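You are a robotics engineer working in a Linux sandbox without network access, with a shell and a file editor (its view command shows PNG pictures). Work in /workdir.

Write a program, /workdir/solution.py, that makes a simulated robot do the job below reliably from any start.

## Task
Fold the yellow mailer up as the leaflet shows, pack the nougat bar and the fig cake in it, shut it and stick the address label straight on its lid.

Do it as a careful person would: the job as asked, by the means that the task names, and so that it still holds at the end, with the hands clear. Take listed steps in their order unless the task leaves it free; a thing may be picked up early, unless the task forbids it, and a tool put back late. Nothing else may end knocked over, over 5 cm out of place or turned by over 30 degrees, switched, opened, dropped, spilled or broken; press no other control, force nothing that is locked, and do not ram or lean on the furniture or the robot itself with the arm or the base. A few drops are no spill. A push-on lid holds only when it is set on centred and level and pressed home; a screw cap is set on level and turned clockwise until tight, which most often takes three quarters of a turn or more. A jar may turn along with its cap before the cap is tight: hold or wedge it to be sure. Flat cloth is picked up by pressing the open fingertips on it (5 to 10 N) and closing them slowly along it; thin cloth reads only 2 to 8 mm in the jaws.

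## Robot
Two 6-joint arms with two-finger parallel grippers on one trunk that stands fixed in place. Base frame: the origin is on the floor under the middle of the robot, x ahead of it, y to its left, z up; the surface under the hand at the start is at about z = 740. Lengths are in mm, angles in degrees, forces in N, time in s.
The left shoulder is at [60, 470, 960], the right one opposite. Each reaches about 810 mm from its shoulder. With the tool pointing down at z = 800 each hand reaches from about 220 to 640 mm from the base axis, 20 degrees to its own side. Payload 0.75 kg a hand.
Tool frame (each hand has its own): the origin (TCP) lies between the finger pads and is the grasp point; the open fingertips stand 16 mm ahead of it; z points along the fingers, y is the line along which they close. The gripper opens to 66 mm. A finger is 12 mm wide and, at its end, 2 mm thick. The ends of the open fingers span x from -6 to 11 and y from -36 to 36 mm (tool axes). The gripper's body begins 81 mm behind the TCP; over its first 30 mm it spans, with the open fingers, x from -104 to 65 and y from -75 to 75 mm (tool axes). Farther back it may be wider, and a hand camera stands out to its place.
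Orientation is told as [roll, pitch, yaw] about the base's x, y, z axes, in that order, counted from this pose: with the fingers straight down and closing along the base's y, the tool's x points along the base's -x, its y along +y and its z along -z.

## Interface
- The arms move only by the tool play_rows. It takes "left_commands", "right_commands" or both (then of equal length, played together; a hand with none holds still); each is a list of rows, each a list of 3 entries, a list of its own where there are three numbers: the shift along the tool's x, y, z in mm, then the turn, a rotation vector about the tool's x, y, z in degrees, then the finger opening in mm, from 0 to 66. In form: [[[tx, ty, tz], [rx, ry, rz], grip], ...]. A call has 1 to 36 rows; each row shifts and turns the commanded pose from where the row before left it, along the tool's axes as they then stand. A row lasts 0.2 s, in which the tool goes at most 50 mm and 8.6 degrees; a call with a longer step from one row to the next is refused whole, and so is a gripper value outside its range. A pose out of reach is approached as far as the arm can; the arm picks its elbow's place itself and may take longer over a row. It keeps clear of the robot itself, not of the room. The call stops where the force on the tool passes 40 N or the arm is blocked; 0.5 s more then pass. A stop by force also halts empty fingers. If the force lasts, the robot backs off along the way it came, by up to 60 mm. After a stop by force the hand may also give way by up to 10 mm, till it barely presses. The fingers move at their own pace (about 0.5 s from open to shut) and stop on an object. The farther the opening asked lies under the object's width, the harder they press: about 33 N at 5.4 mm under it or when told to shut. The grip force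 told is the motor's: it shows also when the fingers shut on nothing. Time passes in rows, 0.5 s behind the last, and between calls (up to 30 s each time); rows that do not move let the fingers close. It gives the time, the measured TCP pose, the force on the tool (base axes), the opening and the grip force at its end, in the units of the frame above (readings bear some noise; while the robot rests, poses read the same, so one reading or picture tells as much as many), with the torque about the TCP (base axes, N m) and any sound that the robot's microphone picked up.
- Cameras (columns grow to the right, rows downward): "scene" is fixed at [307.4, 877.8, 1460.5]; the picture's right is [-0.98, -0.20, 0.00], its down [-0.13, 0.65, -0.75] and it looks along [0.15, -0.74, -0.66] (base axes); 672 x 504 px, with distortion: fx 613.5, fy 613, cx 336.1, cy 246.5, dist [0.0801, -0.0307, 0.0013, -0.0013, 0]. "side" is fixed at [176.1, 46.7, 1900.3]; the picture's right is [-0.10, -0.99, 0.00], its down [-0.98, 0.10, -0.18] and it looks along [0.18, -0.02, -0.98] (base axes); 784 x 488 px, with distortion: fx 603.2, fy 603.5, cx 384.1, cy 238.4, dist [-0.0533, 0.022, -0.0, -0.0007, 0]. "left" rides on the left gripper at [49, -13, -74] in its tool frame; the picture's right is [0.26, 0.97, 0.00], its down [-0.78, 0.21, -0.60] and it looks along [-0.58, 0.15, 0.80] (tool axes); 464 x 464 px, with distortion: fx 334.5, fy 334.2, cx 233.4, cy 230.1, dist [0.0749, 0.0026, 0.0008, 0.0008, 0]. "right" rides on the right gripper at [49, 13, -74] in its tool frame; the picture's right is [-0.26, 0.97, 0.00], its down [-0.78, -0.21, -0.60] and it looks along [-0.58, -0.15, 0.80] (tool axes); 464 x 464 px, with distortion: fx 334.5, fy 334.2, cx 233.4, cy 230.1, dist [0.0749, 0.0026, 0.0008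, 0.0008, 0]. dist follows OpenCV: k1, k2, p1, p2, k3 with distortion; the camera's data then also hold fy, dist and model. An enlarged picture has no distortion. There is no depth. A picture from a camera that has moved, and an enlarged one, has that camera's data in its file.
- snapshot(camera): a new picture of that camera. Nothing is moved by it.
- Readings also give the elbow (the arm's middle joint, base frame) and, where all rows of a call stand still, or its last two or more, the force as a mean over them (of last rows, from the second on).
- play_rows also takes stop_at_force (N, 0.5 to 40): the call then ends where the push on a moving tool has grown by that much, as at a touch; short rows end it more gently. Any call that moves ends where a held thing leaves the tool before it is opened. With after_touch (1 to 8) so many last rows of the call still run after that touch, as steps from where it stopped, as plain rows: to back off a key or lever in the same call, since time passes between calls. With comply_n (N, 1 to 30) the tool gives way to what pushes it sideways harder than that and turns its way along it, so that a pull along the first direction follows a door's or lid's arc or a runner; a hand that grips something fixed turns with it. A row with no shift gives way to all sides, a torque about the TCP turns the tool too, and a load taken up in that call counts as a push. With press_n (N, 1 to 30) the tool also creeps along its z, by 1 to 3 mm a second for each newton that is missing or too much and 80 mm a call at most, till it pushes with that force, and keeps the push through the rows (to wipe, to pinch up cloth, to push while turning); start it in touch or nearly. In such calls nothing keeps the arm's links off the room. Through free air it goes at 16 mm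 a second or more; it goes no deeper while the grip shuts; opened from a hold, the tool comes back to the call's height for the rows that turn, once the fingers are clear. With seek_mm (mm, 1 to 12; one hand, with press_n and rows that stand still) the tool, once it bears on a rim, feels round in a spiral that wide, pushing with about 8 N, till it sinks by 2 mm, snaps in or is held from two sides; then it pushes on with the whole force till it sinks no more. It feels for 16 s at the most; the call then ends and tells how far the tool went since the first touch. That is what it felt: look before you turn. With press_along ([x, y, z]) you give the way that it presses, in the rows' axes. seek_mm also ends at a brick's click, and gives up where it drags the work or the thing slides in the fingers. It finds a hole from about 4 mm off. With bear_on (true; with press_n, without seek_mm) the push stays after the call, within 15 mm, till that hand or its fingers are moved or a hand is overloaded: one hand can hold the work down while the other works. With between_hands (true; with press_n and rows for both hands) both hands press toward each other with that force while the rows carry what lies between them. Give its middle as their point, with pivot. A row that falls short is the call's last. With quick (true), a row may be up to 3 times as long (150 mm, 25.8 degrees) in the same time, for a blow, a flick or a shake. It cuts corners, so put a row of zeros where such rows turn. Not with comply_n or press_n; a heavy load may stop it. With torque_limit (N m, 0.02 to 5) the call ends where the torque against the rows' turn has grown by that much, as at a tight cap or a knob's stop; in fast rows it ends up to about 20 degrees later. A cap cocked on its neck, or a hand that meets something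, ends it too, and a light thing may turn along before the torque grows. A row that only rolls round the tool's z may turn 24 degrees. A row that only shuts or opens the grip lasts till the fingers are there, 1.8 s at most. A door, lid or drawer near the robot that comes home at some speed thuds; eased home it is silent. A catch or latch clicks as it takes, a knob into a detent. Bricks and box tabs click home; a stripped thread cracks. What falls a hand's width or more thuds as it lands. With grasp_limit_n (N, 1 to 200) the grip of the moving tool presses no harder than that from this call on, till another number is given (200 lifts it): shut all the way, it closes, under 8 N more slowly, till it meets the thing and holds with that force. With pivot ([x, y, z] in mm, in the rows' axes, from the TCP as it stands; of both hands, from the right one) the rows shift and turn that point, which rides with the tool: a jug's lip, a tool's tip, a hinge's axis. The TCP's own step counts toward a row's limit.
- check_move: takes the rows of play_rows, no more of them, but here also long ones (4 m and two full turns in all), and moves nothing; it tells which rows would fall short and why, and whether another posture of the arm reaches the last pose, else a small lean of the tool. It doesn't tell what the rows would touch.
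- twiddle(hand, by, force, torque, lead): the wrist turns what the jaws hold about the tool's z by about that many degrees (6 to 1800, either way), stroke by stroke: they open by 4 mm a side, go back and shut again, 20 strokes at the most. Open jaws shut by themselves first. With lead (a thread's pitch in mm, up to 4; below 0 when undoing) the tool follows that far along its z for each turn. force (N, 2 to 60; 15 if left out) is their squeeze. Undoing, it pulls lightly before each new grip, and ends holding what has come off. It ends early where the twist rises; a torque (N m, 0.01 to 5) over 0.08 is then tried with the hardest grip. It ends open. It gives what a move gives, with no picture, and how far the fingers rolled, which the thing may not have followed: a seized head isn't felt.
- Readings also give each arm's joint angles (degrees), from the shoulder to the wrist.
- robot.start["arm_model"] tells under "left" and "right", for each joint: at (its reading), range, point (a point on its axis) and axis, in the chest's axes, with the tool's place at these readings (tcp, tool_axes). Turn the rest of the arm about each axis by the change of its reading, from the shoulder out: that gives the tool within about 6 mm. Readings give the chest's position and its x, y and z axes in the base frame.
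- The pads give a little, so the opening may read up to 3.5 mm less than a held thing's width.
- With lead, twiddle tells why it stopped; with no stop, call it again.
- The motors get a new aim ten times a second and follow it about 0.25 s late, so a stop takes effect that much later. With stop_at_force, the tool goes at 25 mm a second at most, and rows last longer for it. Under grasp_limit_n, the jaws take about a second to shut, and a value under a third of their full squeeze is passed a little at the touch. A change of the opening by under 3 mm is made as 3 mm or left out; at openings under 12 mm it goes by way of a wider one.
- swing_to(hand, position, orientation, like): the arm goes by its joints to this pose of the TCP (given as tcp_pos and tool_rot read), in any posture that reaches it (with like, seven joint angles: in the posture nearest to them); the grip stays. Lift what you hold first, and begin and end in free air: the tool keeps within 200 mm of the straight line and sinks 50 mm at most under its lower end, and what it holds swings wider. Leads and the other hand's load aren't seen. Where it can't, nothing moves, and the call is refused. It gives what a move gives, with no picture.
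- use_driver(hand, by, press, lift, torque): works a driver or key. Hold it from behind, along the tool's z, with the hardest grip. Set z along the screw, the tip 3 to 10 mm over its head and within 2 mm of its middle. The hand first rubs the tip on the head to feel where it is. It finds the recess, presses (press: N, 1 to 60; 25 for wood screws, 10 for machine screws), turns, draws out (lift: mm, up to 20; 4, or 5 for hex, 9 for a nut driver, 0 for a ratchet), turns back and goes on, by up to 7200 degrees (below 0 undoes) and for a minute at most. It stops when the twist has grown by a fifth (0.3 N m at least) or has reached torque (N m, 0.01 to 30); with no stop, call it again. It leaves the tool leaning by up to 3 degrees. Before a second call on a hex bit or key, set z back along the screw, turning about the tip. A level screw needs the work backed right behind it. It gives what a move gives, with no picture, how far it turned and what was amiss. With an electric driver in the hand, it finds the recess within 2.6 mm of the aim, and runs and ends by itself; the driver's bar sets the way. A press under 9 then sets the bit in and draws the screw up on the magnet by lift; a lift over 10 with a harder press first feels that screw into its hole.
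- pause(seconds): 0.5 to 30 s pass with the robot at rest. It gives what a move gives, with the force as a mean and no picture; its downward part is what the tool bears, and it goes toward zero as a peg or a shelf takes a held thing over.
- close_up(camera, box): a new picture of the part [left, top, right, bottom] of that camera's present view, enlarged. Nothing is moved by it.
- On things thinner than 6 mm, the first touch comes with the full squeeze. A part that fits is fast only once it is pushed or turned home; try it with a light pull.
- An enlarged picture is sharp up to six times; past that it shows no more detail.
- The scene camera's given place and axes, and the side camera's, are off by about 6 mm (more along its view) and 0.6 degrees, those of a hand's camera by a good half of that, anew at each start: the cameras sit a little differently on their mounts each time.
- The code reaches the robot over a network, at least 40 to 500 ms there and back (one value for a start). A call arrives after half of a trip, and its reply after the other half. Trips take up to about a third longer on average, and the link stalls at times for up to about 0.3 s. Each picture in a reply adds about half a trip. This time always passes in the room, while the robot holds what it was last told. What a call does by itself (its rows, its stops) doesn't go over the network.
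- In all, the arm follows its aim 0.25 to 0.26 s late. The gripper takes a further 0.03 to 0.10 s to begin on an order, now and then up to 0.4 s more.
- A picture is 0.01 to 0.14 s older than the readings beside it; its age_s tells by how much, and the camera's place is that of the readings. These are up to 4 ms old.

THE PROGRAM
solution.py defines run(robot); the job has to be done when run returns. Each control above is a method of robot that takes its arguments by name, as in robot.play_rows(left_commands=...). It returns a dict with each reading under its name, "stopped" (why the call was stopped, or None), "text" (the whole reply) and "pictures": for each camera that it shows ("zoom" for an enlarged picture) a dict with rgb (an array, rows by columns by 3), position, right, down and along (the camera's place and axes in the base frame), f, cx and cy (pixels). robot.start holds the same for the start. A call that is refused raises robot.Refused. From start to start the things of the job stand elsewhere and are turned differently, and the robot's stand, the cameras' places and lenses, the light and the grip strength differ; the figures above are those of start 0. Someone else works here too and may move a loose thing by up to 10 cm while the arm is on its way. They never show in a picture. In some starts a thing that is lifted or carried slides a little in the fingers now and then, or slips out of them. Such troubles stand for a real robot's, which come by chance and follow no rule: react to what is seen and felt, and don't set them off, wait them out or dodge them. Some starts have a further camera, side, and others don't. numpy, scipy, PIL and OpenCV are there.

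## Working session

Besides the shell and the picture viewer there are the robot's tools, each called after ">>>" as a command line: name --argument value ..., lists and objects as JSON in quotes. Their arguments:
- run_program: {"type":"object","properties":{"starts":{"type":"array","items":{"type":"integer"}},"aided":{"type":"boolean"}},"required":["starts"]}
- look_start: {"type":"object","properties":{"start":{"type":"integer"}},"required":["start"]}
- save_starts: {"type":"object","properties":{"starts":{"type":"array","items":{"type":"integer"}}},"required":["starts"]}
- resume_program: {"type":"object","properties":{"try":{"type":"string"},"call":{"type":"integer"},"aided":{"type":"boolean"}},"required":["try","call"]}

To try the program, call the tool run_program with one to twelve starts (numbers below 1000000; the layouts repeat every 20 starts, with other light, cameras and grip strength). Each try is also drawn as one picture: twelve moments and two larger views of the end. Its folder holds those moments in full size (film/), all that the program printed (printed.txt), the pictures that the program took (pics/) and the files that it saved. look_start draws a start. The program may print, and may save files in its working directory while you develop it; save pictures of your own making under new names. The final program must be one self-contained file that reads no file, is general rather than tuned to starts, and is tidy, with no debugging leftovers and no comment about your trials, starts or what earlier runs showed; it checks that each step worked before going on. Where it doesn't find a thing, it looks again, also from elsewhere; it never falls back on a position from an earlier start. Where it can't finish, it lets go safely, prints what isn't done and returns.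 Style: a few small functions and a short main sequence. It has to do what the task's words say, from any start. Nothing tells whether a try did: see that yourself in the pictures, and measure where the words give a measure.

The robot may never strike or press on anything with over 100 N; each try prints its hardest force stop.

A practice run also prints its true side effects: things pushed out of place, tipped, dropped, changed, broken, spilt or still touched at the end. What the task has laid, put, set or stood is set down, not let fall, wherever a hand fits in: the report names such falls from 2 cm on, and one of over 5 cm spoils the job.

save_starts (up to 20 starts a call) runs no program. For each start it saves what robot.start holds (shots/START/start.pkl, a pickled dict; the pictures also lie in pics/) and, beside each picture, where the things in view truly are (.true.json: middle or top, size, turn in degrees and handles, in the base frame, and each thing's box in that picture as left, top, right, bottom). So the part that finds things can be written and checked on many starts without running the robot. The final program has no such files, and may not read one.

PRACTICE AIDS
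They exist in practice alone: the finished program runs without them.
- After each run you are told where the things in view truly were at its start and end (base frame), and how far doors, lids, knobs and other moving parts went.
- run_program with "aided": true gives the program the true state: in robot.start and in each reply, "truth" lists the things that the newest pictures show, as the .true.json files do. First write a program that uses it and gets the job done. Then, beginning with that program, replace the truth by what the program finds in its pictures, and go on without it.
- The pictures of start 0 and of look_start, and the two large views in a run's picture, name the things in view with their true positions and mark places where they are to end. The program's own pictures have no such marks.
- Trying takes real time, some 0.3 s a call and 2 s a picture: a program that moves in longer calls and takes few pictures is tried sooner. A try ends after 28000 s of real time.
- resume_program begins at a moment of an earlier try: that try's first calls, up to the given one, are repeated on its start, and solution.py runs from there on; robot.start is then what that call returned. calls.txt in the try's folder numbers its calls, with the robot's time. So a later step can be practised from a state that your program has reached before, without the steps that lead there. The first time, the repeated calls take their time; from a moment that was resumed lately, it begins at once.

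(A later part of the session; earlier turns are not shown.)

```bash
cd /workdir; mkdir -p tmp; python3 -c "
import pickle,json,numpy as np,cv2
ims=[]
for s in range(20):
    d=pickle.load(open(f'shots/{s}/start.pkl','rb'))
    t=json.load(open(f'shots/{s}/pics/000_scene.true.json'))['things']
    print(s, list(d['pictures'].keys()), d['pictures']['scene']['position'], d['pictures'].get('side',{}).get('position'),d['left_tcp_pos'],d['right_tcp_pos'], d['chest position'])
    for x in t:
        if 'size' in x: print('    ',x['name'],x.get('centre',x.get('top')),x['size'],x['yaw'],x.get('foot_top_z'))
    ims.append(d['pictures']['scene']['rgb'][:,:,::-1])
print([i.shape for i in ims])
for k in range(5):
    a=[cv2.resize(i,(672,504)) for i in ims[4*k:4*k+4]]
    cv2.imwrite(f'tmp/sc{k}.png',np.vstack([np.hstack(a[:2]),np.hstack(a[2:])]))
"
```

```text
0 ['scene', 'right', 'left', 'side'] [ 307.4  877.8 1460.5] [ 176.1   46.7 1900.3] [320.6, 150.5, 1050.1] [330.7, -126.4, 1051.6] [0.1, -0.1, 960.0]
     yellow mailer [324.0, -52.0, 741.0] [196.0, 118.0, 3.0] -77.0 [740.0, 743.0]
     nougat bar [542.0, 318.0, 748.0] [135.0, 45.0, 17.0] -71.0 [740.0, 757.0]
     yellow mailer inside [328.0, -51.0, 743.0] [152.0, 91.0] -77.0 None
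     fig cake [403.0, 312.0, 749.0] [100.0, 50.0, 18.0] 29.0 [740.0, 758.0]
     address label [391.0, -365.0, 816.0] [76.0, 50.0, 0.0] -125.0 [815.0, 816.0]
1 ['scene', 'right', 'left', 'side'] [-306.6  946.8 2253.2] [ 197.3  290.4 1855.1] [343.4, 239.3, 1050.8] [386.2, -159.5, 979.9] [0.2, 0.2, 960.1]
     yellow mailer [514.0, -8.0, 741.0] [196.0, 118.0, 3.0] 89.0 [740.0, 743.0]
     nougat bar [523.0, 313.0, 748.0] [135.0, 45.0, 17.0] -134.0 [740.0, 757.0]
     yellow mailer inside [510.0, -8.0, 743.0] [152.0, 91.0] 89.0 None
     fig cake [381.0, 317.0, 749.0] [100.0, 50.0, 18.0] 62.0 [740.0, 758.0]
     address label [394.0, -289.0, 816.0] [76.0, 50.0, 0.0] -103.0 [815.0, 816.0]
     label feeder [451.0, -303.0, 777.0] [120.0, 118.0, 75.0] -103.0 [740.0, 815.0]
2 ['scene', 'right', 'left', 'side'] [  99.3  857.1 1566. ] [ 571.2  214.  1901.1] [350.3, 229.2, 1062.6] [341.2, -92.5, 1005.8] [0.1, 0.0, 960.1]
     yellow mailer [498.0, 13.0, 741.0] [196.0, 118.0, 3.0] 91.0 [740.0, 743.0]
     nougat bar [408.0, 324.0, 748.0] [135.0, 45.0, 17.0] 156.0 [740.0, 757.0]
     yellow mailer inside [494.0, 13.0, 743.0] [152.0, 91.0] 91.0 None
     fig cake [525.0, 443.0, 749.0] [100.0, 50.0, 18.0] 117.0 [740.0, 758.0]
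     address label [421.0, -281.0, 816.0] [76.0, 50.0, 0.0] -109.0 [815.0, 816.0]
     label feeder [476.0, -300.0, 777.0] [120.0, 118.0, 75.0] -109.0 [740.0, 815.0]
3 ['scene', 'right', 'left', 'side'] [  81.9 1180.1 1713.6] [ 116.   296.  1899.4] [324.6, 477.0, 1007.5] [288.6, 24.6, 980.6] [-0.0, -0.1, 960.1]
     yellow mailer [233.0, 138.0, 741.0] [196.0, 118.0, 3.0] -81.0 [740.0, 743.0]
     nougat bar [449.0, 485.0, 748.0] [135.0, 45.0, 17.0] -53.0 [740.0, 757.0]
     yellow mailer inside [237.0, 138.0, 743.0] [152.0, 91.0] -81.0 None
     fig cake [238.0, 419.0, 749.0] [100.0, 50.0, 18.0] -154.0 [740.0, 758.0]
     address label [465.0, -336.0, 816.0] [76.0, 50.0, 0.0] -73.0 [815.0, 816.0]
4 ['scene', 'right', 'left', 'side'] [ 339.7 -515.8 1708.6] [ 110.8   57.1 1872.5] [404.8, 310.2, 991.8] [284.9, -50.4, 948.7] [-0.0, -0.1, 960.0]
     yellow mailer [346.0, 89.0, 741.0] [196.0, 118.0, 3.0] -155.0 [740.0, 743.0]
     nougat bar [496.0, 336.0, 748.0] [135.0, 45.0, 17.0] 102.0 [740.0, 757.0]
     yellow mailer inside [348.0, 86.0, 743.0] [152.0, 91.0] -155.0 None
     fig cake [253.0, 360.0, 749.0] [100.0, 50.0, 18.0] -156.0 [740.0, 758.0]
     address label [246.0, -306.0, 816.0] [76.0, 50.0, 0.0] -70.0 [815.0, 816.0]
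     label feeder [301.0, -287.0, 777.0] [120.0, 118.0, 75.0] -70.0 [740.0, 815.0]
5 ['scene', 'right', 'left', 'side'] [ -38.6 1190.2 2142.2] [ -88.8  -96.9 2156.2] [364.7, 205.6, 1039.8] [338.3, -104.9, 1029.6] [-0.1, 0.1, 960.0]
     yellow mailer [340.0, -4.0, 741.0] [196.0, 118.0, 3.0] -116.0 [740.0, 743.0]
     nougat bar [457.0, 350.0, 748.0] [135.0, 45.0, 17.0] -177.0 [740.0, 757.0]
     yellow mailer inside [344.0, -5.0, 743.0] [152.0, 91.0] -116.0 None
     fig cake [298.0, 340.0, 749.0] [100.0, 50.0, 18.0] 9.0 [740.0, 758.0]
     address label [510.0, -318.0, 816.0] [76.0, 50.0, 0.0] -110.0 [815.0, 816.0]
6 ['scene', 'right', 'left', 'side'] [  80.6  789.8 1523.9] [ 153.   137.  1844.5] [396.9, 385.4, 1059.1] [289.2, -9.7, 948.6] [-0.2, 0.1, 960.1]
     yellow mailer [293.0, 1.0, 741.0] [196.0, 118.0, 3.0] -102.0 [740.0, 743.0]
     nougat bar [381.0, 505.0, 748.0] [135.0, 45.0, 17.0] 155.0 [740.0, 757.0]
     yellow mailer inside [297.0, 0.0, 743.0] [152.0, 91.0] -102.0 None
     fig cake [289.0, 340.0, 749.0] [100.0, 50.0, 18.0] 135.0 [740.0, 758.0]
     address label [347.0, -287.0, 816.0] [76.0, 50.0, 0.0] -77.0 [815.0, 816.0]
7 ['scene', 'right', 'left', 'side'] [ 126.6  614.6 1684.8] [  12.2  201.1 2198.4] [352.4, 225.5, 1028.0] [351.0, -42.3, 977.0] [-0.1, 0.1, 960.0]
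     yellow mailer [295.0, 36.0, 741.0] [196.0, 118.0, 3.0] -105.0 [740.0, 743.0]
     nougat bar [451.0, 324.0, 748.0] [135.0, 45.0, 17.0] 111.0 [740.0, 757.0]
     yellow mailer inside [299.0, 35.0, 743.0] [152.0, 91.0] -105.0 None
     fig cake [308.0, 386.0, 749.0] [100.0, 50.0, 18.0] -15.0 [740.0, 758.0]
     address label [396.0, -347.0, 816.0] [76.0, 50.0, 0.0] -78.0 [815.0, 816.0]
8 ['scene', 'right', 'left', 'side'] [ 751.6 -357.1 1669.7] [ -15.3  291.  2156.9] [357.6, 216.9, 1058.2] [283.3, -61.9, 1030.4] [-0.0, -0.1, 959.8]
     yellow mailer [354.0, -46.0, 741.0] [196.0, 118.0, 3.0] -77.0 [740.0, 743.0]
     nougat bar [476.0, 322.0, 748.0] [135.0, 45.0, 17.0] 155.0 [740.0, 757.0]
     yellow mailer inside [358.0, -45.0, 743.0] [152.0, 91.0] -77.0 None
     fig cake [397.0, 473.0, 749.0] [100.0, 50.0, 18.0] 17.0 [740.0, 758.0]
     address label [485.0, -268.0, 816.0] [76.0, 50.0, 0.0] -84.0 [815.0, 816.0]
9 ['scene', 'right', 'left', 'side'] [-272.6  683.8 1939.2] [  72.4   66.  1883.7] [319.9, 152.9, 1045.5] [347.1, -69.2, 1018.6] [-0.0, 0.2, 960.1]
     yellow mailer [331.0, -2.0, 741.0] [196.0, 118.0, 3.0] 172.0 [740.0, 743.0]
     nougat bar [267.0, 380.0, 748.0] [135.0, 45.0, 17.0] -151.0 [740.0, 757.0]
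     yellow mailer inside [331.0, -6.0, 743.0] [152.0, 91.0] 172.0 None
     fig cake [432.0, 287.0, 749.0] [100.0, 50.0, 18.0] 11.0 [740.0, 758.0]
     address label [391.0, -366.0, 816.0] [76.0, 50.0, 0.0] -63.0 [815.0, 816.0]
10 ['scene', 'right', 'left', 'side'] [ 262.8  943.4 1411.5] [ 177.1   71.  1888.2] [386.7, 389.1, 1017.7] [289.6, -7.8, 1003.6] [0.0, -0.2, 959.9]
     yellow mailer [360.0, 169.0, 741.0] [196.0, 118.0, 3.0] 174.0 [740.0, 743.0]
     nougat bar [460.0, 310.0, 748.0] [135.0, 45.0, 17.0] -13.0 [740.0, 757.0]
     yellow mailer inside [359.0, 165.0, 743.0] [152.0, 91.0] 174.0 None
     fig cake [487.0, 407.0, 749.0] [100.0, 50.0, 18.0] -175.0 [740.0, 758.0]
     address label [468.0, -319.0, 816.0] [76.0, 50.0, 0.0] -58.0 [815.0, 816.0]
11 ['scene', 'right', 'left', 'side'] [ 581.8  749.5 1519.1] [  34.7  189.9 2192.5] [374.1, 186.8, 973.1] [334.0, -118.1, 995.6] [-0.1, 0.2, 959.9]
     yellow mailer [333.0, -6.0, 741.0] [196.0, 118.0, 3.0] -96.0 [740.0, 743.0]
     nougat bar [501.0, 412.0, 748.0] [135.0, 45.0, 17.0] 69.0 [740.0, 757.0]
     yellow mailer inside [337.0, -7.0, 743.0] [152.0, 91.0] -96.0 None
     fig cake [291.0, 330.0, 749.0] [100.0, 50.0, 18.0] 147.0 [740.0, 758.0]
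     address label [477.0, -396.0, 816.0] [76.0, 50.0, 0.0] -68.0 [815.0, 816.0]
12 ['scene', 'right', 'left', 'side'] [  34.4  894.3 1528.1] [  87.9  365.6 1874.3] [366.5, 360.6, 992.7] [289.0, 0.6, 948.9] [0.1, -0.0, 960.0]
     yellow mailer [400.0, 37.0, 741.0] [196.0, 118.0, 3.0] 61.0 [740.0, 743.0]
     nougat bar [433.0, 518.0, 748.0] [135.0, 45.0, 17.0] 79.0 [740.0, 757.0]
     yellow mailer inside [397.0, 39.0, 743.0] [152.0, 91.0] 61.0 None
     fig cake [287.0, 420.0, 749.0] [100.0, 50.0, 18.0] -59.0 [740.0, 758.0]
     address label [429.0, -290.0, 816.0] [76.0, 50.0, 0.0] -79.0 [815.0, 816.0]
13 ['scene', 'right', 'left', 'side'] [ 156.8  889.3 1548.5] [ 456.4  240.8 1914.7] [469.6, 338.8, 972.0] [285.0, -54.9, 1064.9] [0.2, 0.0, 960.1]
     yellow mailer [352.0, 33.0, 741.0] [196.0, 118.0, 3.0] -171.0 [740.0, 743.0]
     nougat bar [372.0, 493.0, 748.0] [135.0, 45.0, 17.0] -62.0 [740.0, 757.0]
     yellow mailer inside [353.0, 29.0, 743.0] [152.0, 91.0] -171.0 None
     fig cake [391.0, 322.0, 749.0] [100.0, 50.0, 18.0] -119.0 [740.0, 758.0]
     address label [344.0, -318.0, 816.0] [76.0, 50.0, 0.0] -85.0 [815.0, 816.0]
     leaflet [707.0, 467.0, 873.0] [420.0, 193.0, 265.0] -89.0 [740.0, 1005.0]
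14 ['scene', 'right', 'left', 'side'] [ 224.3  920.1 1394.6] [  27.8  188.8 1840.4] [422.1, 345.3, 1006.3] [289.5, -4.1, 993.5] [0.1, -0.1, 960.1]
     yellow mailer [311.0, 121.0, 741.0] [196.0, 118.0, 3.0] -84.0 [740.0, 743.0]
     nougat bar [556.0, 412.0, 748.0] [135.0, 45.0, 17.0] -69.0 [740.0, 757.0]
     yellow mailer inside [315.0, 121.0, 743.0] [152.0, 91.0] -84.0 None
     fig cake [407.0, 398.0, 749.0] [100.0, 50.0, 18.0] 109.0 [740.0, 758.0]
     address label [466.0, -327.0, 816.0] [76.0, 50.0, 0.0] -55.0 [815.0, 816.0]
15 ['scene', 'right', 'left', 'side'] [ 128.3 1006.  1448.8] [ -31.9  -76.4 2187.7] [360.8, 345.9, 1003.8] [289.7, 2.3, 1003.8] [0.1, 0.0, 959.9]
     yellow mailer [328.0, 93.0, 741.0] [196.0, 118.0, 3.0] -89.0 [740.0, 743.0]
     nougat bar [535.0, 417.0, 748.0] [135.0, 45.0, 17.0] -134.0 [740.0, 757.0]
     yellow mailer inside [332.0, 93.0, 743.0] [152.0, 91.0] -89.0 None
     fig cake [511.0, 614.0, 749.0] [100.0, 50.0, 18.0] 117.0 [740.0, 758.0]
     address label [383.0, -261.0, 816.0] [76.0, 50.0, 0.0] -93.0 [815.0, 816.0]
16 ['scene', 'right', 'left', 'side'] [  99.1   27.2 1882. ] [ 738.8  162.3 1850.2] [297.2, 380.1, 1027.0] [288.2, 22.6, 948.6] [0.2, 0.1, 959.8]
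     yellow mailer [345.0, 136.0, 741.0] [196.0, 118.0, 3.0] -122.0 [740.0, 743.0]
     nougat bar [529.0, 378.0, 748.0] [135.0, 45.0, 17.0] 163.0 [740.0, 757.0]
     yellow mailer inside [348.0, 134.0, 743.0] [152.0, 91.0] -122.0 None
     fig cake [306.0, 571.0, 749.0] [100.0, 50.0, 18.0] 108.0 [740.0, 758.0]
     address label [303.0, -289.0, 816.0] [76.0, 50.0, 0.0] -100.0 [815.0, 816.0]
17 ['scene', 'right', 'left', 'side'] [-299.1  960.2 1666.6] [ 119.5  251.8 1832.3] [387.0, 344.2, 1046.8] [353.6, -1.3, 982.9] [0.0, -0.0, 959.9]
     yellow mailer [322.0, 10.0, 741.0] [196.0, 118.0, 3.0] -80.0 [740.0, 743.0]
     nougat bar [236.0, 471.0, 748.0] [135.0, 45.0, 17.0] 7.0 [740.0, 757.0]
     yellow mailer inside [326.0, 10.0, 743.0] [152.0, 91.0] -80.0 None
     fig cake [367.0, 356.0, 749.0] [100.0, 50.0, 18.0] -175.0 [740.0, 758.0]
     address label [292.0, -278.0, 816.0] [76.0, 50.0, 0.0] -91.0 [815.0, 816.0]
18 ['scene', 'right', 'left', 'side'] [ 272.7  885.1 1535.3] [ 142.8 -143.2 1910. ] [344.1, 237.1, 1070.0] [350.2, -47.3, 984.3] [0.1, -0.1, 959.8]
     yellow mailer [332.0, 57.0, 741.0] [196.0, 118.0, 3.0] -64.0 [740.0, 743.0]
     nougat bar [465.0, 350.0, 748.0] [135.0, 45.0, 17.0] 77.0 [740.0, 757.0]
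     yellow mailer inside [335.0, 59.0, 743.0] [152.0, 91.0] -64.0 None
     fig cake [233.0, 334.0, 749.0] [100.0, 50.0, 18.0] 106.0 [740.0, 758.0]
     address label [331.0, -349.0, 816.0] [76.0, 50.0, 0.0] -76.0 [815.0, 816.0]
19 ['scene', 'right', 'left', 'side'] [ 138.   961.5 1457.8] [   4.3  365.2 1852.8] [373.2, 378.5, 1006.5] [351.4, -43.4, 1018.3] [-0.3, -0.1, 960.0]
     yellow mailer [256.0, 45.0, 741.0] [196.0, 118.0, 3.0] -116.0 [740.0, 743.0]
     nougat bar [355.0, 379.0, 748.0] [135.0, 45.0, 17.0] 10.0 [740.0, 757.0]
     yellow mailer inside [260.0, 44.0, 743.0] [152.0, 91.0] -116.0 None
     fig cake [438.0, 526.0, 749.0] [100.0, 50.0, 18.0] -45.0 [740.0, 758.0]
     address label [293.0, -313.0, 816.0] [76.0, 50.0, 0.0] -82.0 [815.0, 816.0]
[(504, 672, 3), (504, 672, 3), (504, 672, 3), (504, 672, 3), (504, 672, 3), (504, 672, 3), (504, 672, 3), (504, 672, 3), (504, 672, 3), (504, 672, 3), (504, 672, 3), (504, 672, 3), (504, 672, 3), (504, 672, 3), (504, 672, 3), (504, 672, 3), (504, 672, 3), (504, 672, 3), (504, 672, 3), (504, 672, 3)]
```

View /workdir/tmp/sc0.png

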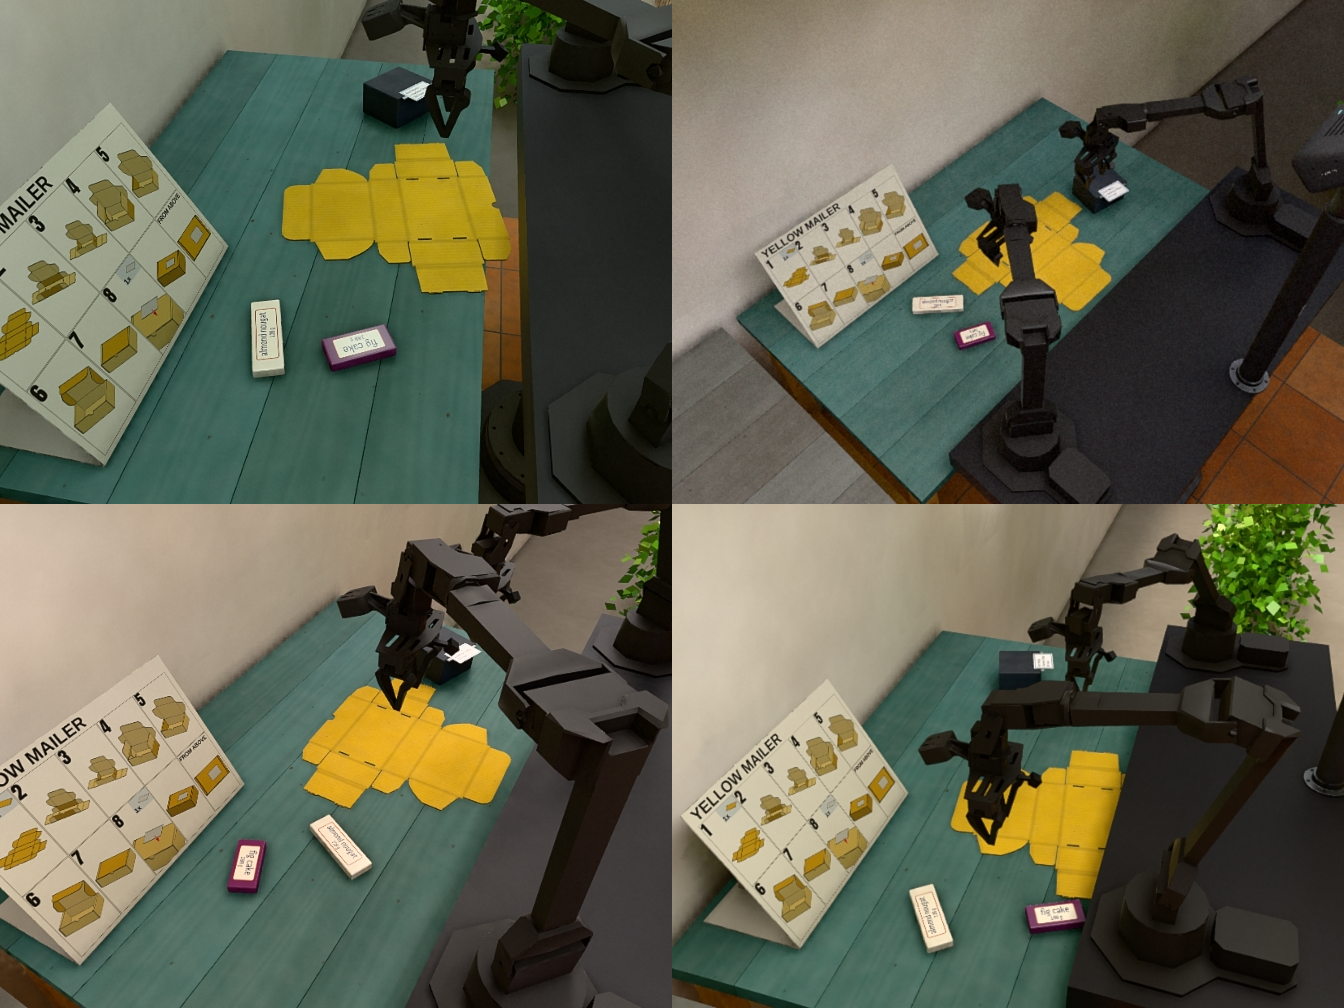

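View /workdir/tmp/sc1.png

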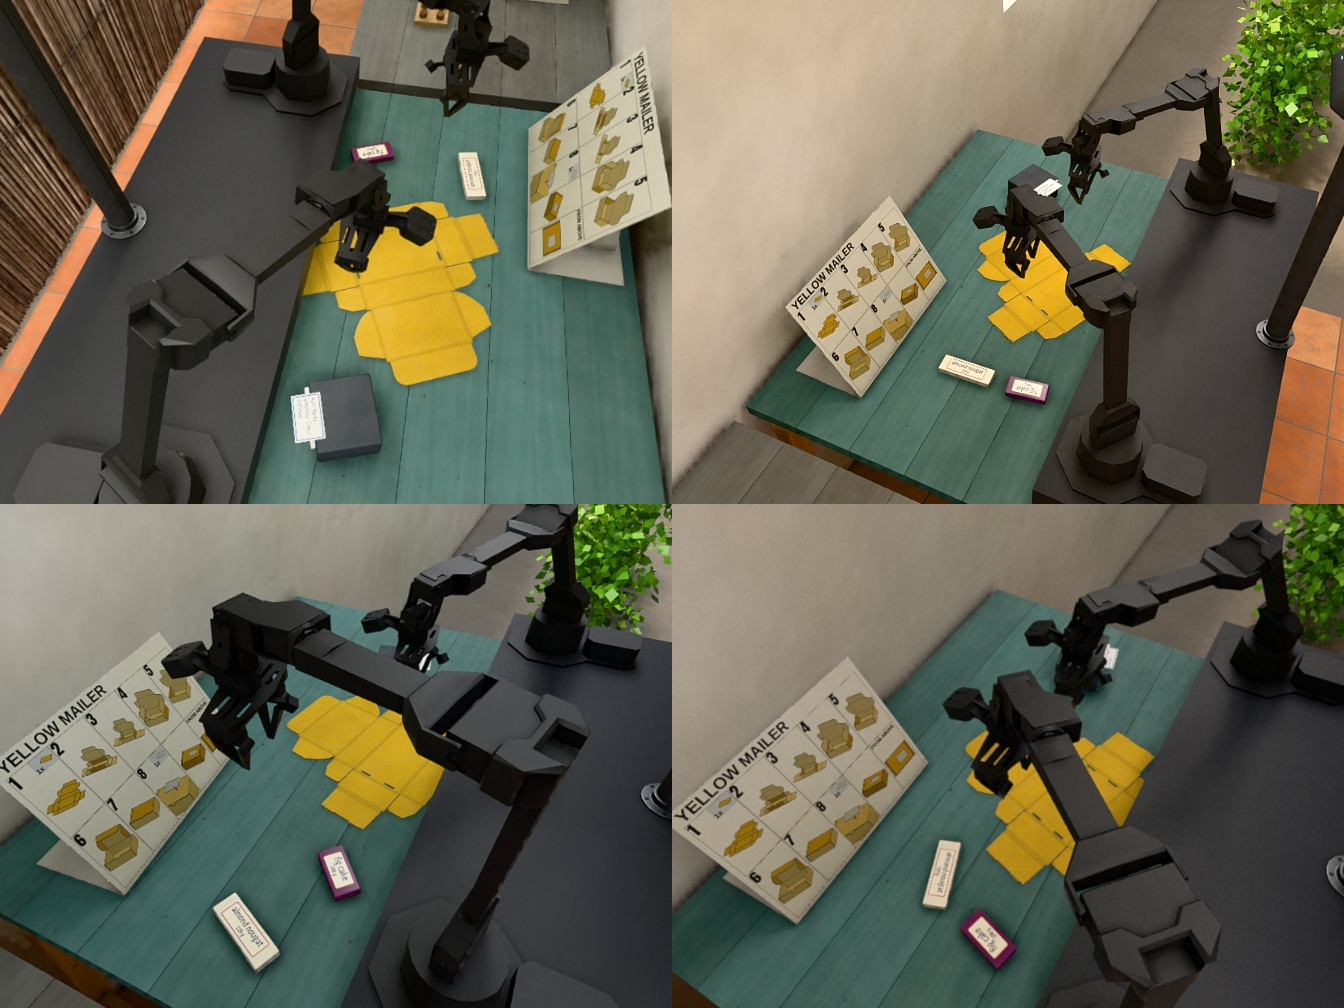

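View /workdir/tmp/sc2.png

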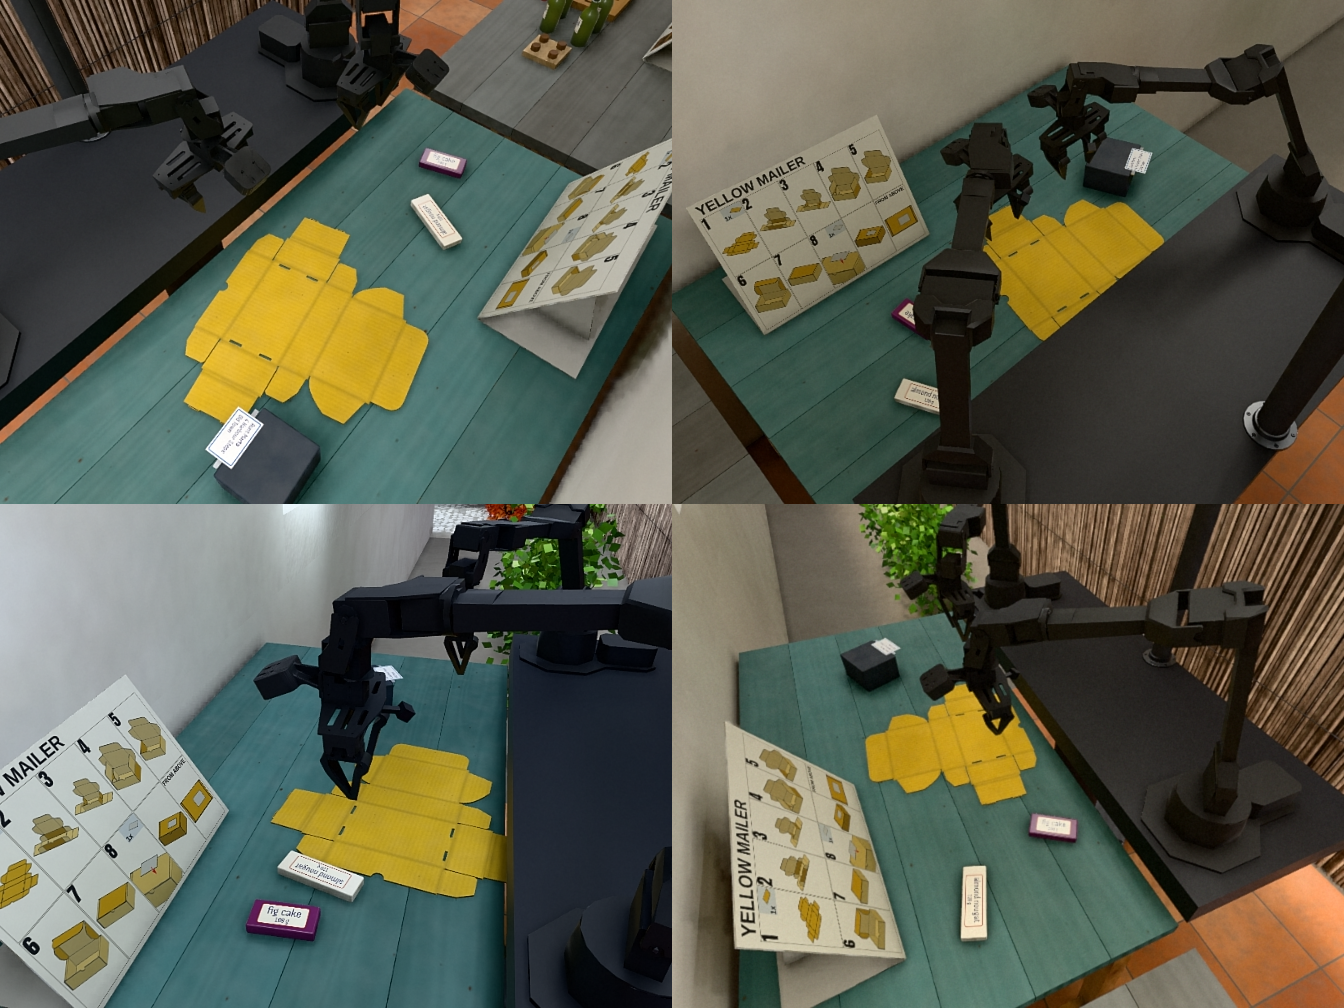

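View /workdir/tmp/sc3.png

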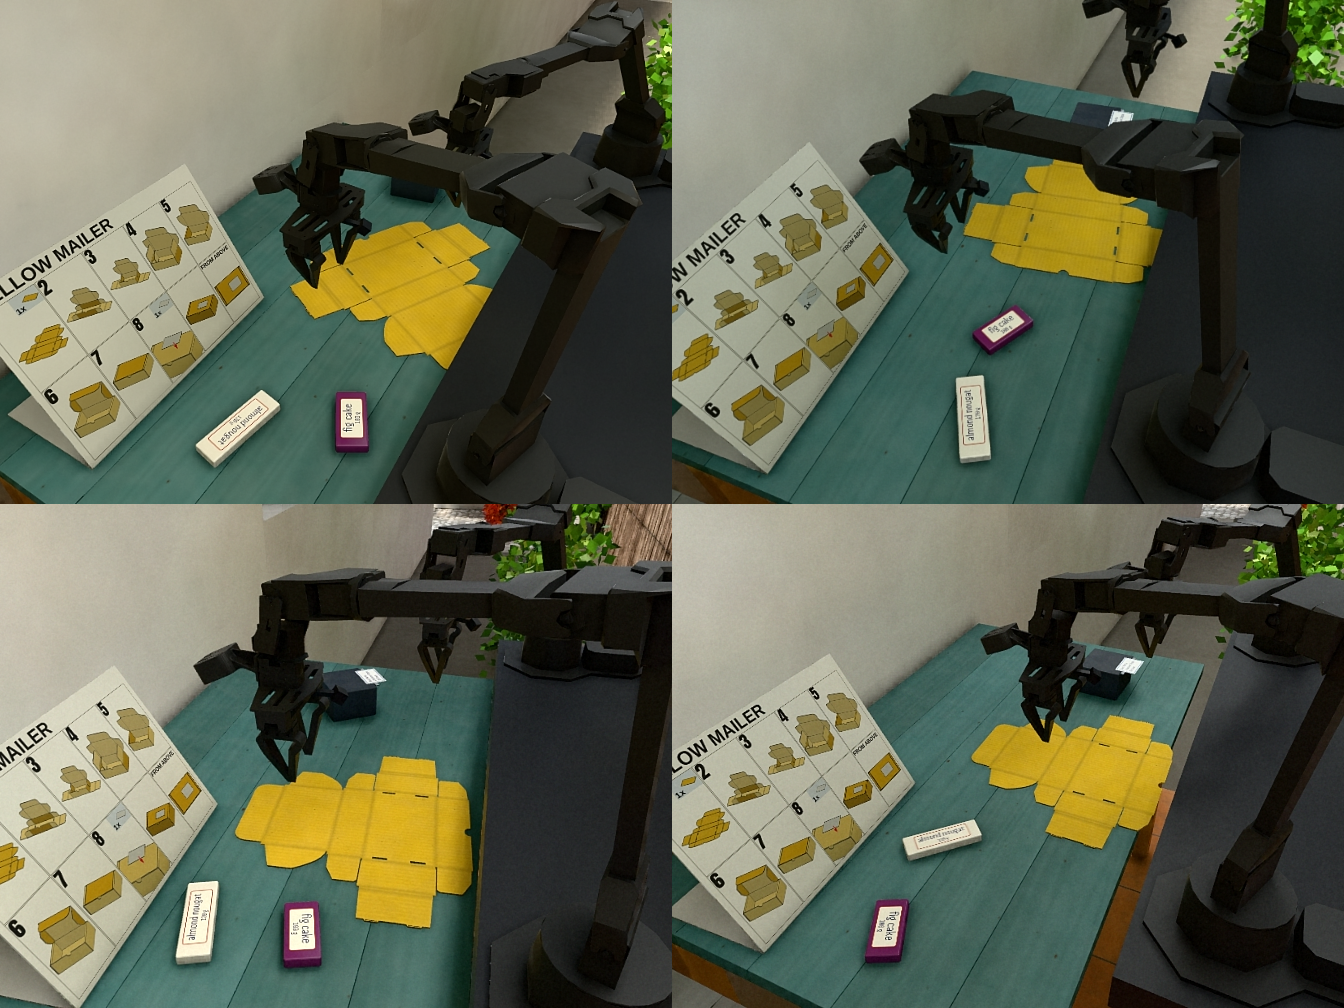

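View /workdir/tmp/sc4.png

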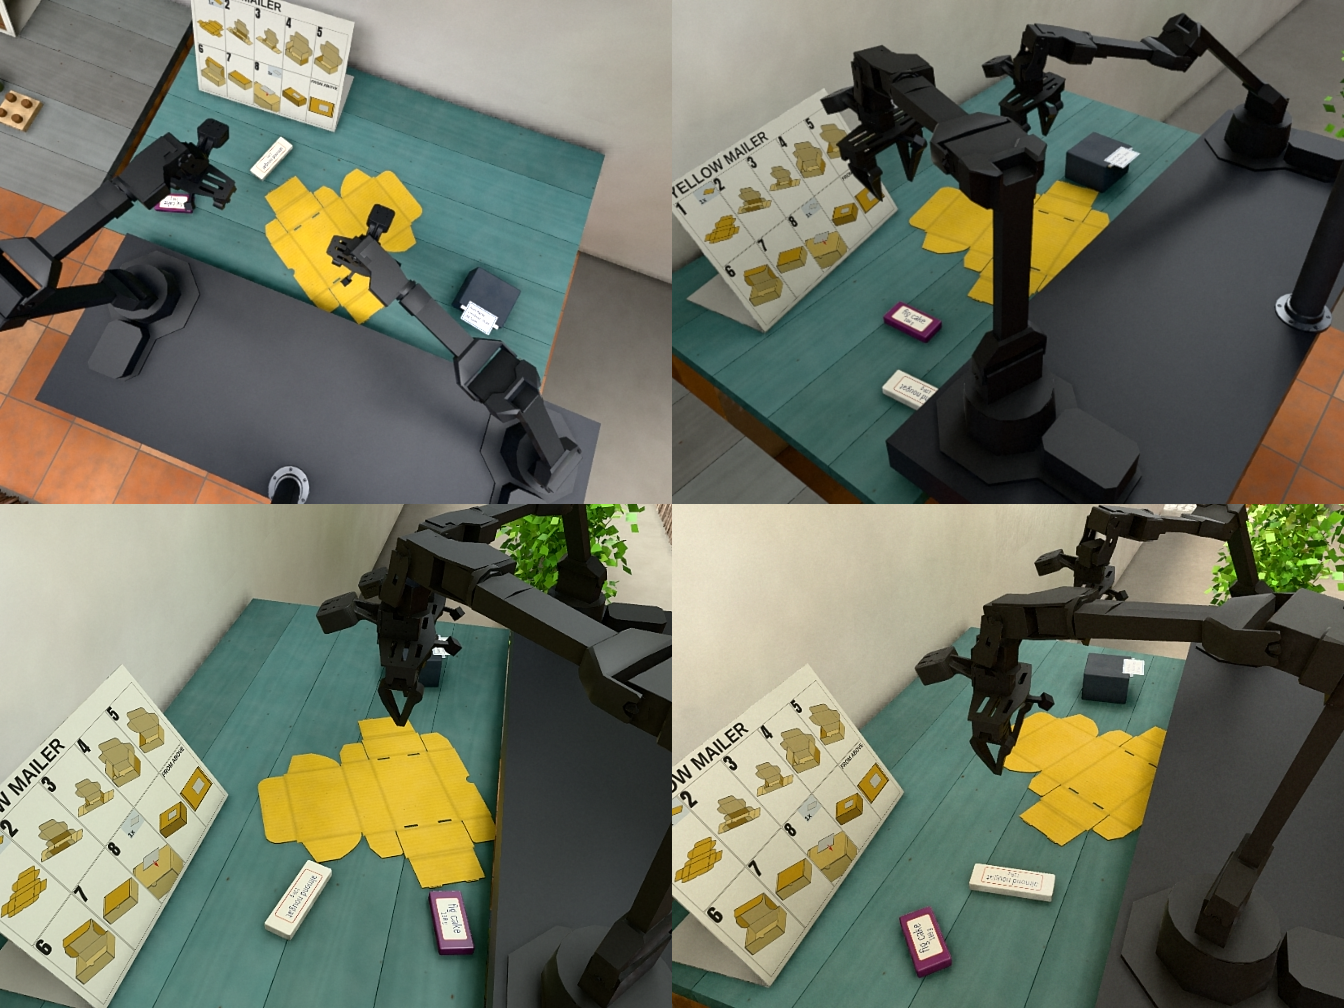

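```bash
cd /workdir; cat > solution.py <<'EOF'
import numpy as np, pickle
def run(robot):
    print(dir(robot))
    r=robot.swing_to(hand='left',position=[300,480,1050],orientation=[0,0,0]); print(r['text'])
    r=robot.swing_to(hand='right',position=[300,-520,1050],orientation=[0,0,0]); print(r['text'])
    r=robot.snapshot(camera='side'); print(r['text'], r.keys())
    r=robot.close_up(camera='side',box=[40,0,330,140]); print(r['text'], {k:v for k,v in r['pictures']['zoom'].items() if k!='rgb'}, r['pictures']['zoom']['rgb'].shape)
    r=robot.close_up(camera='side',box=[300,115,550,355]); print(r['text'])
    r=robot.close_up(camera='side',box=[555,135,655,235]); print(r['text'])
    r=robot.close_up(camera='scene',box=[0,100,240,470]); print(r['text'])
    r=robot.close_up(camera='scene',box=[350,55,450,135]); print(r['text'])
    print(r.get('truth'))
    r=robot.play_rows(left_commands=[[[0,0,0],[0,0,0],30]]*3); print(r['text'], r.keys(), r['pictures'].keys())
    print(r.get('truth'))
EOF
```

```text
(no output)
```

>>> run_program --starts '[0]' --aided true

```text
start 0: the program ran to its end; ended at 8 s after 9 calls; force stops 0; side effects: none; picture: runs/002_start0/film.png
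truly, at the start (base frame, mm): yellow mailer middle [324.0, -52.0, 741.0], turned -77.0 degrees; nougat bar middle [542.0, 318.0, 748.0], turned -71.0 degrees; yellow mailer inside top [328.0, -51.0, 743.0], turned -77.0 degrees; fig cake middle [403.0, 312.0, 749.0], turned 29.0 degrees; address label middle [391.0, -365.0, 816.0], turned -125.0 degrees; yellow mailer left inner wall middle [279.0, 136.0, 741.0], turned to 0.0 degrees (shut 90.0, open 0.0); yellow mailer left wall top middle [287.0, 105.0, 741.0], turned to 0.0 degrees (shut 90.0, open 0.0); yellow mailer right outer wall middle [353.0, -176.0, 741.0], turned to -0.0 degrees (shut 90.0, open 0.0); yellow mailer left outer wall middle [294.0, 73.0, 741.0], turned to -0.0 degrees (shut 90.0, open 0.0); yellow mailer left back ear middle [381.0, 86.0, 741.0], turned to 0.0 degrees (shut 90.0, open 0.0); yellow mailer right wall top middle [361.0, -208.0, 741.0], turned to 0.0 degrees (shut 90.0, open 0.0); yellow mailer right front ear middle [267.0, -190.0, 741.0], turned to -0.0 degrees (shut 90.0, open 0.0); yellow mailer front wall middle [238.0, -72.0, 741.0], turned to 0.0 degrees (shut 90.0, open 0.0); yellow mailer right back ear middle [436.0, -149.0, 741.0], turned to 0.0 degrees (shut 90.0, open 0.0); yellow mailer back wall middle [410.0, -31.0, 741.0], turned to -0.0 degrees (shut 90.0, open 0.0); yellow mailer right inner wall middle [368.0, -240.0, 741.0], turned to 0.0 degrees (shut 90.0, open 0.0)
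truly, at the end (base frame, mm): yellow mailer middle [324.0, -52.0, 741.0], turned -77.0 degrees; nougat bar middle [542.0, 318.0, 748.0], turned -71.0 degrees; yellow mailer inside top [328.0, -51.0, 743.0], turned -77.0 degrees; fig cake middle [403.0, 312.0, 749.0], turned 29.0 degrees; address label middle [391.0, -365.0, 816.0], turned -125.0 degrees; label feeder middle [438.0, -399.0, 777.0], turned -125.0 degrees; yellow mailer right inner wall middle [368.0, -240.0, 741.0], turned to 0.0 degrees (shut 90.0, open 0.0); yellow mailer right wall top middle [361.0, -208.0, 741.0], turned to 0.0 degrees (shut 90.0, open 0.0)
truly, parts that move: yellow mailer left inner wall turns from 90 (shut) to 0 (open) degrees: 0 at the start, 0 to 0 on the way, 0 at the end; yellow mailer left wall top turns from 90 (shut) to 0 (open) degrees: 0 at the start, 0 to 0 on the way, 0 at the end; yellow mailer right outer wall turns from 90 (shut) to 0 (open) degrees: -0 at the start, -0 to -0 on the way, -0 at the end; yellow mailer left outer wall turns from 90 (shut) to 0 (open) degrees: -0 at the start, -0 to -0 on the way, -0 at the end; yellow mailer left back ear turns from 90 (shut) to 0 (open) degrees: 0 at the start, 0 to 0 on the way, 0 at the end; yellow mailer right wall top turns from 90 (shut) to 0 (open) degrees: 0 at the start, 0 to 0 on the way, 0 at the end; yellow mailer right front ear turns from 90 (shut) to 0 (open) degrees: -0 at the start, -0 to -0 on the way, -0 at the end; yellow mailer front wall turns from 90 (shut) to 0 (open) degrees: 0 at the start, 0 to 0 on the way, 0 at the end

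left_tcp_pos: [300.7, 479.4, 1045.3]
left_tool_rot: [0.0, 1.2, 0.2]
left_force: [3.1, -0.5, -1.3]
left_mean force: [3.44, -0.38, -0.02]
left_moment: [-0.07, -0.17, 0.02]
left_width: 30.0
left_gripper_force: 0.0
left_joint angles: [-2.2, -21.5, 0.0, 114.5, -0.1, 88.2, -2.1]
left_elbow: [6.0, 468.0, 1261.1]
right_tcp_pos: [301.2, -519.6, 1044.6]
right_tool_rot: [0.3, 1.3, -0.1]
right_force: [7.3, -1.5, 3.1]
right_mean force: [7.83, -0.82, 3.62]
right_moment: [0.07, 0.22, -0.02]
right_width: 66.0
right_gripper_force: 0.2
right_joint angles: [-11.6, -20.4, 0.0, 113.7, 0.0, 88.0, -11.6]
right_elbow: [12.1, -460.1, 1262.0]
left joints allow a turn about the tool's z of: [170.0, -170.0]
chest position: [0.1, -0.1, 960.0]
chest axes: [[1.0, 0.0, 0.0], [0.0, 1.0, 0.0], [0.0, 0.0, 1.0]] dict_keys(['stopped', 'text', 'time', 'left_tcp_pos', 'left_tool_rot', 'left_force', 'left_mean force', 'left_moment', 'left_width', 'left_gripper_force', 'left_joint angles', 'left_elbow', 'right_tcp_pos', 'right_tool_rot', 'right_force', 'right_mean force', 'right_moment', 'right_width', 'right_gripper_force', 'right_joint angles', 'right_elbow', "left joints allow a turn about the tool's z of", 'chest position', 'chest axes', 'truth', 'pictures']) dict_keys([])
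[{'name': 'yellow mailer', 'centre': [324.0, -52.0, 741.0], 'size': [196.0, 118.0, 3.0], 'yaw': -77.0, 'tilt': 0, 'foot_top_z': [740.0, 743.0]}, {'name': 'nougat bar', 'centre': [542.0, 318.0, 748.0], 'size': [135.0, 45.0, 17.0], 'yaw': -71.0, 'tilt': 0, 'foot_top_z': [740.0, 757.0]}, {'name': 'yellow mailer inside', 'top': [328.0, -51.0, 743.0], 'size': [152.0, 91.0], 'yaw': -77.0}, {'name': 'fig cake', 'centre': [403.0, 312.0, 749.0], 'size': [100.0, 50.0, 18.0], 'yaw': 29.0, 'tilt': 0, 'foot_top_z': [740.0, 758.0]}, {'name': 'address label', 'centre': [391.0, -365.0, 816.0], 'size': [76.0, 50.0, 0.0], 'yaw': -125.0, 'tilt': 0, 'foot_top_z': [815.0, 816.0]}, {'name': 'label feeder', 'centre': [438.0, -399.0, 777.0], 'size': [120.0, 118.0, 75.0], 'yaw': -125.0, 'tilt': 0, 'foot_top_z': [740.0, 815.0]}, {'name': 'yellow mailer right inner wall', 'centre': [368.0, -240.0, 741.0], 'handles': [[373.0, -260.0, 741.0]], 'moves': 'turns', 'axis': [-0.97, -0.23, 0.0], 'pivot': [362.0, -211.0, 741.0], 'now': 0.0, 'shut_open': [90.0, 0.0]}, {'name': 'yellow mailer right wall top', 'centre': [361.0, -208.0, 741.0], 'moves': 'turns', 'axis': [-0.97, -0.23, 0.0], 'pivot': [360.0, -205.0, 741.0], 'now': 0.0, 'shut_open': [90.0, 0.0]}]
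```

```bash
cd /workdir; ls -R runs | head -60; cat runs/002_start0/calls.txt; head -c 2500 runs/002_start0/printed.txt
```

```text
runs:
002_start0

runs/002_start0:
calls.txt
film
film.png
pics
printed.txt
solution.py

runs/002_start0/film:
00_0s.png
01_0s.png
02_0s.png
03_5s.png
04_5s.png
05_5s.png
06_5s.png
07_5s.png
08_5s.png
09_8s.png
10_8s.png
11_8s.png

runs/002_start0/pics:
000_left.json
000_left.png
000_right.json
000_right.png
000_scene.json
000_scene.png
000_side.json
000_side.png
003_side.json
003_side.png
004_zoom.json
004_zoom.png
005_zoom.json
005_zoom.png
007_zoom.json
007_zoom.png
008_zoom.json
008_zoom.png
009_zoom.json
009_zoom.png
1 1.9 s swing_to
2 4.1 s swing_to
3 4.4 s snapshot
4 4.8 s close_up
5 5.2 s close_up
6 5.6 s close_up
7 6.0 s close_up
8 6.4 s close_up
9 8.1 s play_rows
['Refused', '__class__', '__delattr__', '__dict__', '__dir__', '__doc__', '__eq__', '__firstlineno__', '__format__', '__ge__', '__getattr__', '__getattribute__', '__getstate__', '__gt__', '__hash__', '__init__', '__init_subclass__', '__le__', '__lt__', '__module__', '__ne__', '__new__', '__reduce__', '__reduce_ex__', '__repr__', '__setattr__', '__sizeof__', '__static_attributes__', '__str__', '__subclasshook__', '__weakref__', '_answer', '_n', 'start']
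time: 1.9
left_tcp_pos: [301.9, 478.8, 1046.0]
left_tool_rot: [0.0, 1.2, 0.1]
left_force: [8.5, -0.8, 4.7]
left_moment: [-0.03, 0.23, 0.05]
left_width: 66.0
left_gripper_force: 0.1
left_joint angles: [-2.1, -21.3, 0.0, 114.3, 0.0, 88.3, -2.0]
left_elbow: [6.0, 468.0, 1261.1]
right_tcp_pos: [330.6, -126.1, 1051.5]
right_tool_rot: [-0.4, 0.5, 0.1]
right_force: [1.9, 2.2, 0.5]
right_moment: [-0.21, 0.11, 0.01]
right_width: 66.0
right_gripper_force: 0.1
right_joint angles: [51.7, 16.1, 0.0, 70.1, 0.2, 94.4, 51.6]
right_elbow: [146.9, -360.0, 1231.9]
chest position: [0.1, -0.1, 960.0]
chest axes: [[1.0, 0.0001, 0.0], [-0.0001, 1.0, 0.0], [0.0, 0.0, 1.0]]
time: 4.1
left_tcp_pos: [301.1, 479.1, 1045.5]
left_tool_rot: [0.0, 1.2, 0.1]
left_force: [7.4, 0.0, 2.8]
left_moment: [-0.01, 0.23, 0.02]
left_width: 66.0
left_gripper_force: 0.0
left_joint angles: [-2.2, -21.4, 0.0, 114.4, 0.0, 88.2, -2.1]
left_elbow: [6.0, 468.0, 1261.1]
right_tcp_pos: [302.1, -519.0, 1045.4]
right_tool_rot: [0.3, 1.2, 0.0]
right_force: [9.4, -1.4, 5.7]
right_moment: [0.04, 0.28, 0.0]
right_width: 66.0
right_gripper_force: 0.2
right_joint angles: [-11.5, -20.2, 0.0, 113.5, 0.0, 88.1, -11.5]
right_elbow: [12.9, -460.1, 1262.0]
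chest position: [0.1, -0.1, 960.0]
chest axes: [[1.0, -0.0001, 0.0], [0.0001, 1.0, 0.0], [0.0, 0.0, 1.0]]
taken dict_keys(['stopped', 'text', 'taken', 'truth', 'pictures'])
2.64 times; it has an f, cx and cy of its own {'position': array([ 176.1,   46.7, 1900.3]), 'right': array([-0.1001, -0.995 ,  0.    ]), 'down': array([-0.9786,  0.0984, -0.1805]), 'along': array([ 0.1796, -0.0181, -0.9836]), 'f': 1593.0, 'cx': 927.0, 'cy': 678.8, 'age_s': 0.095} (488, 784, 3)
2.02 times; it has an f, cx and cy of its own
4.83 times; it has an f, cx and cy of its own
1.38 times; it has an f, cx and cy of its own
6.38 times; it has an f, cx and cy of its own
[{'name': 'yellow mailer', 'centre': [324.0, -52.0, 741.0], 'size': [196.0, 118.0, 3.0], 'yaw': -77.0, 'tilt': 0, 'foot_top_z': [740.0, 743.0]}, {'name': 'nougat bar', 'centre': [54
```

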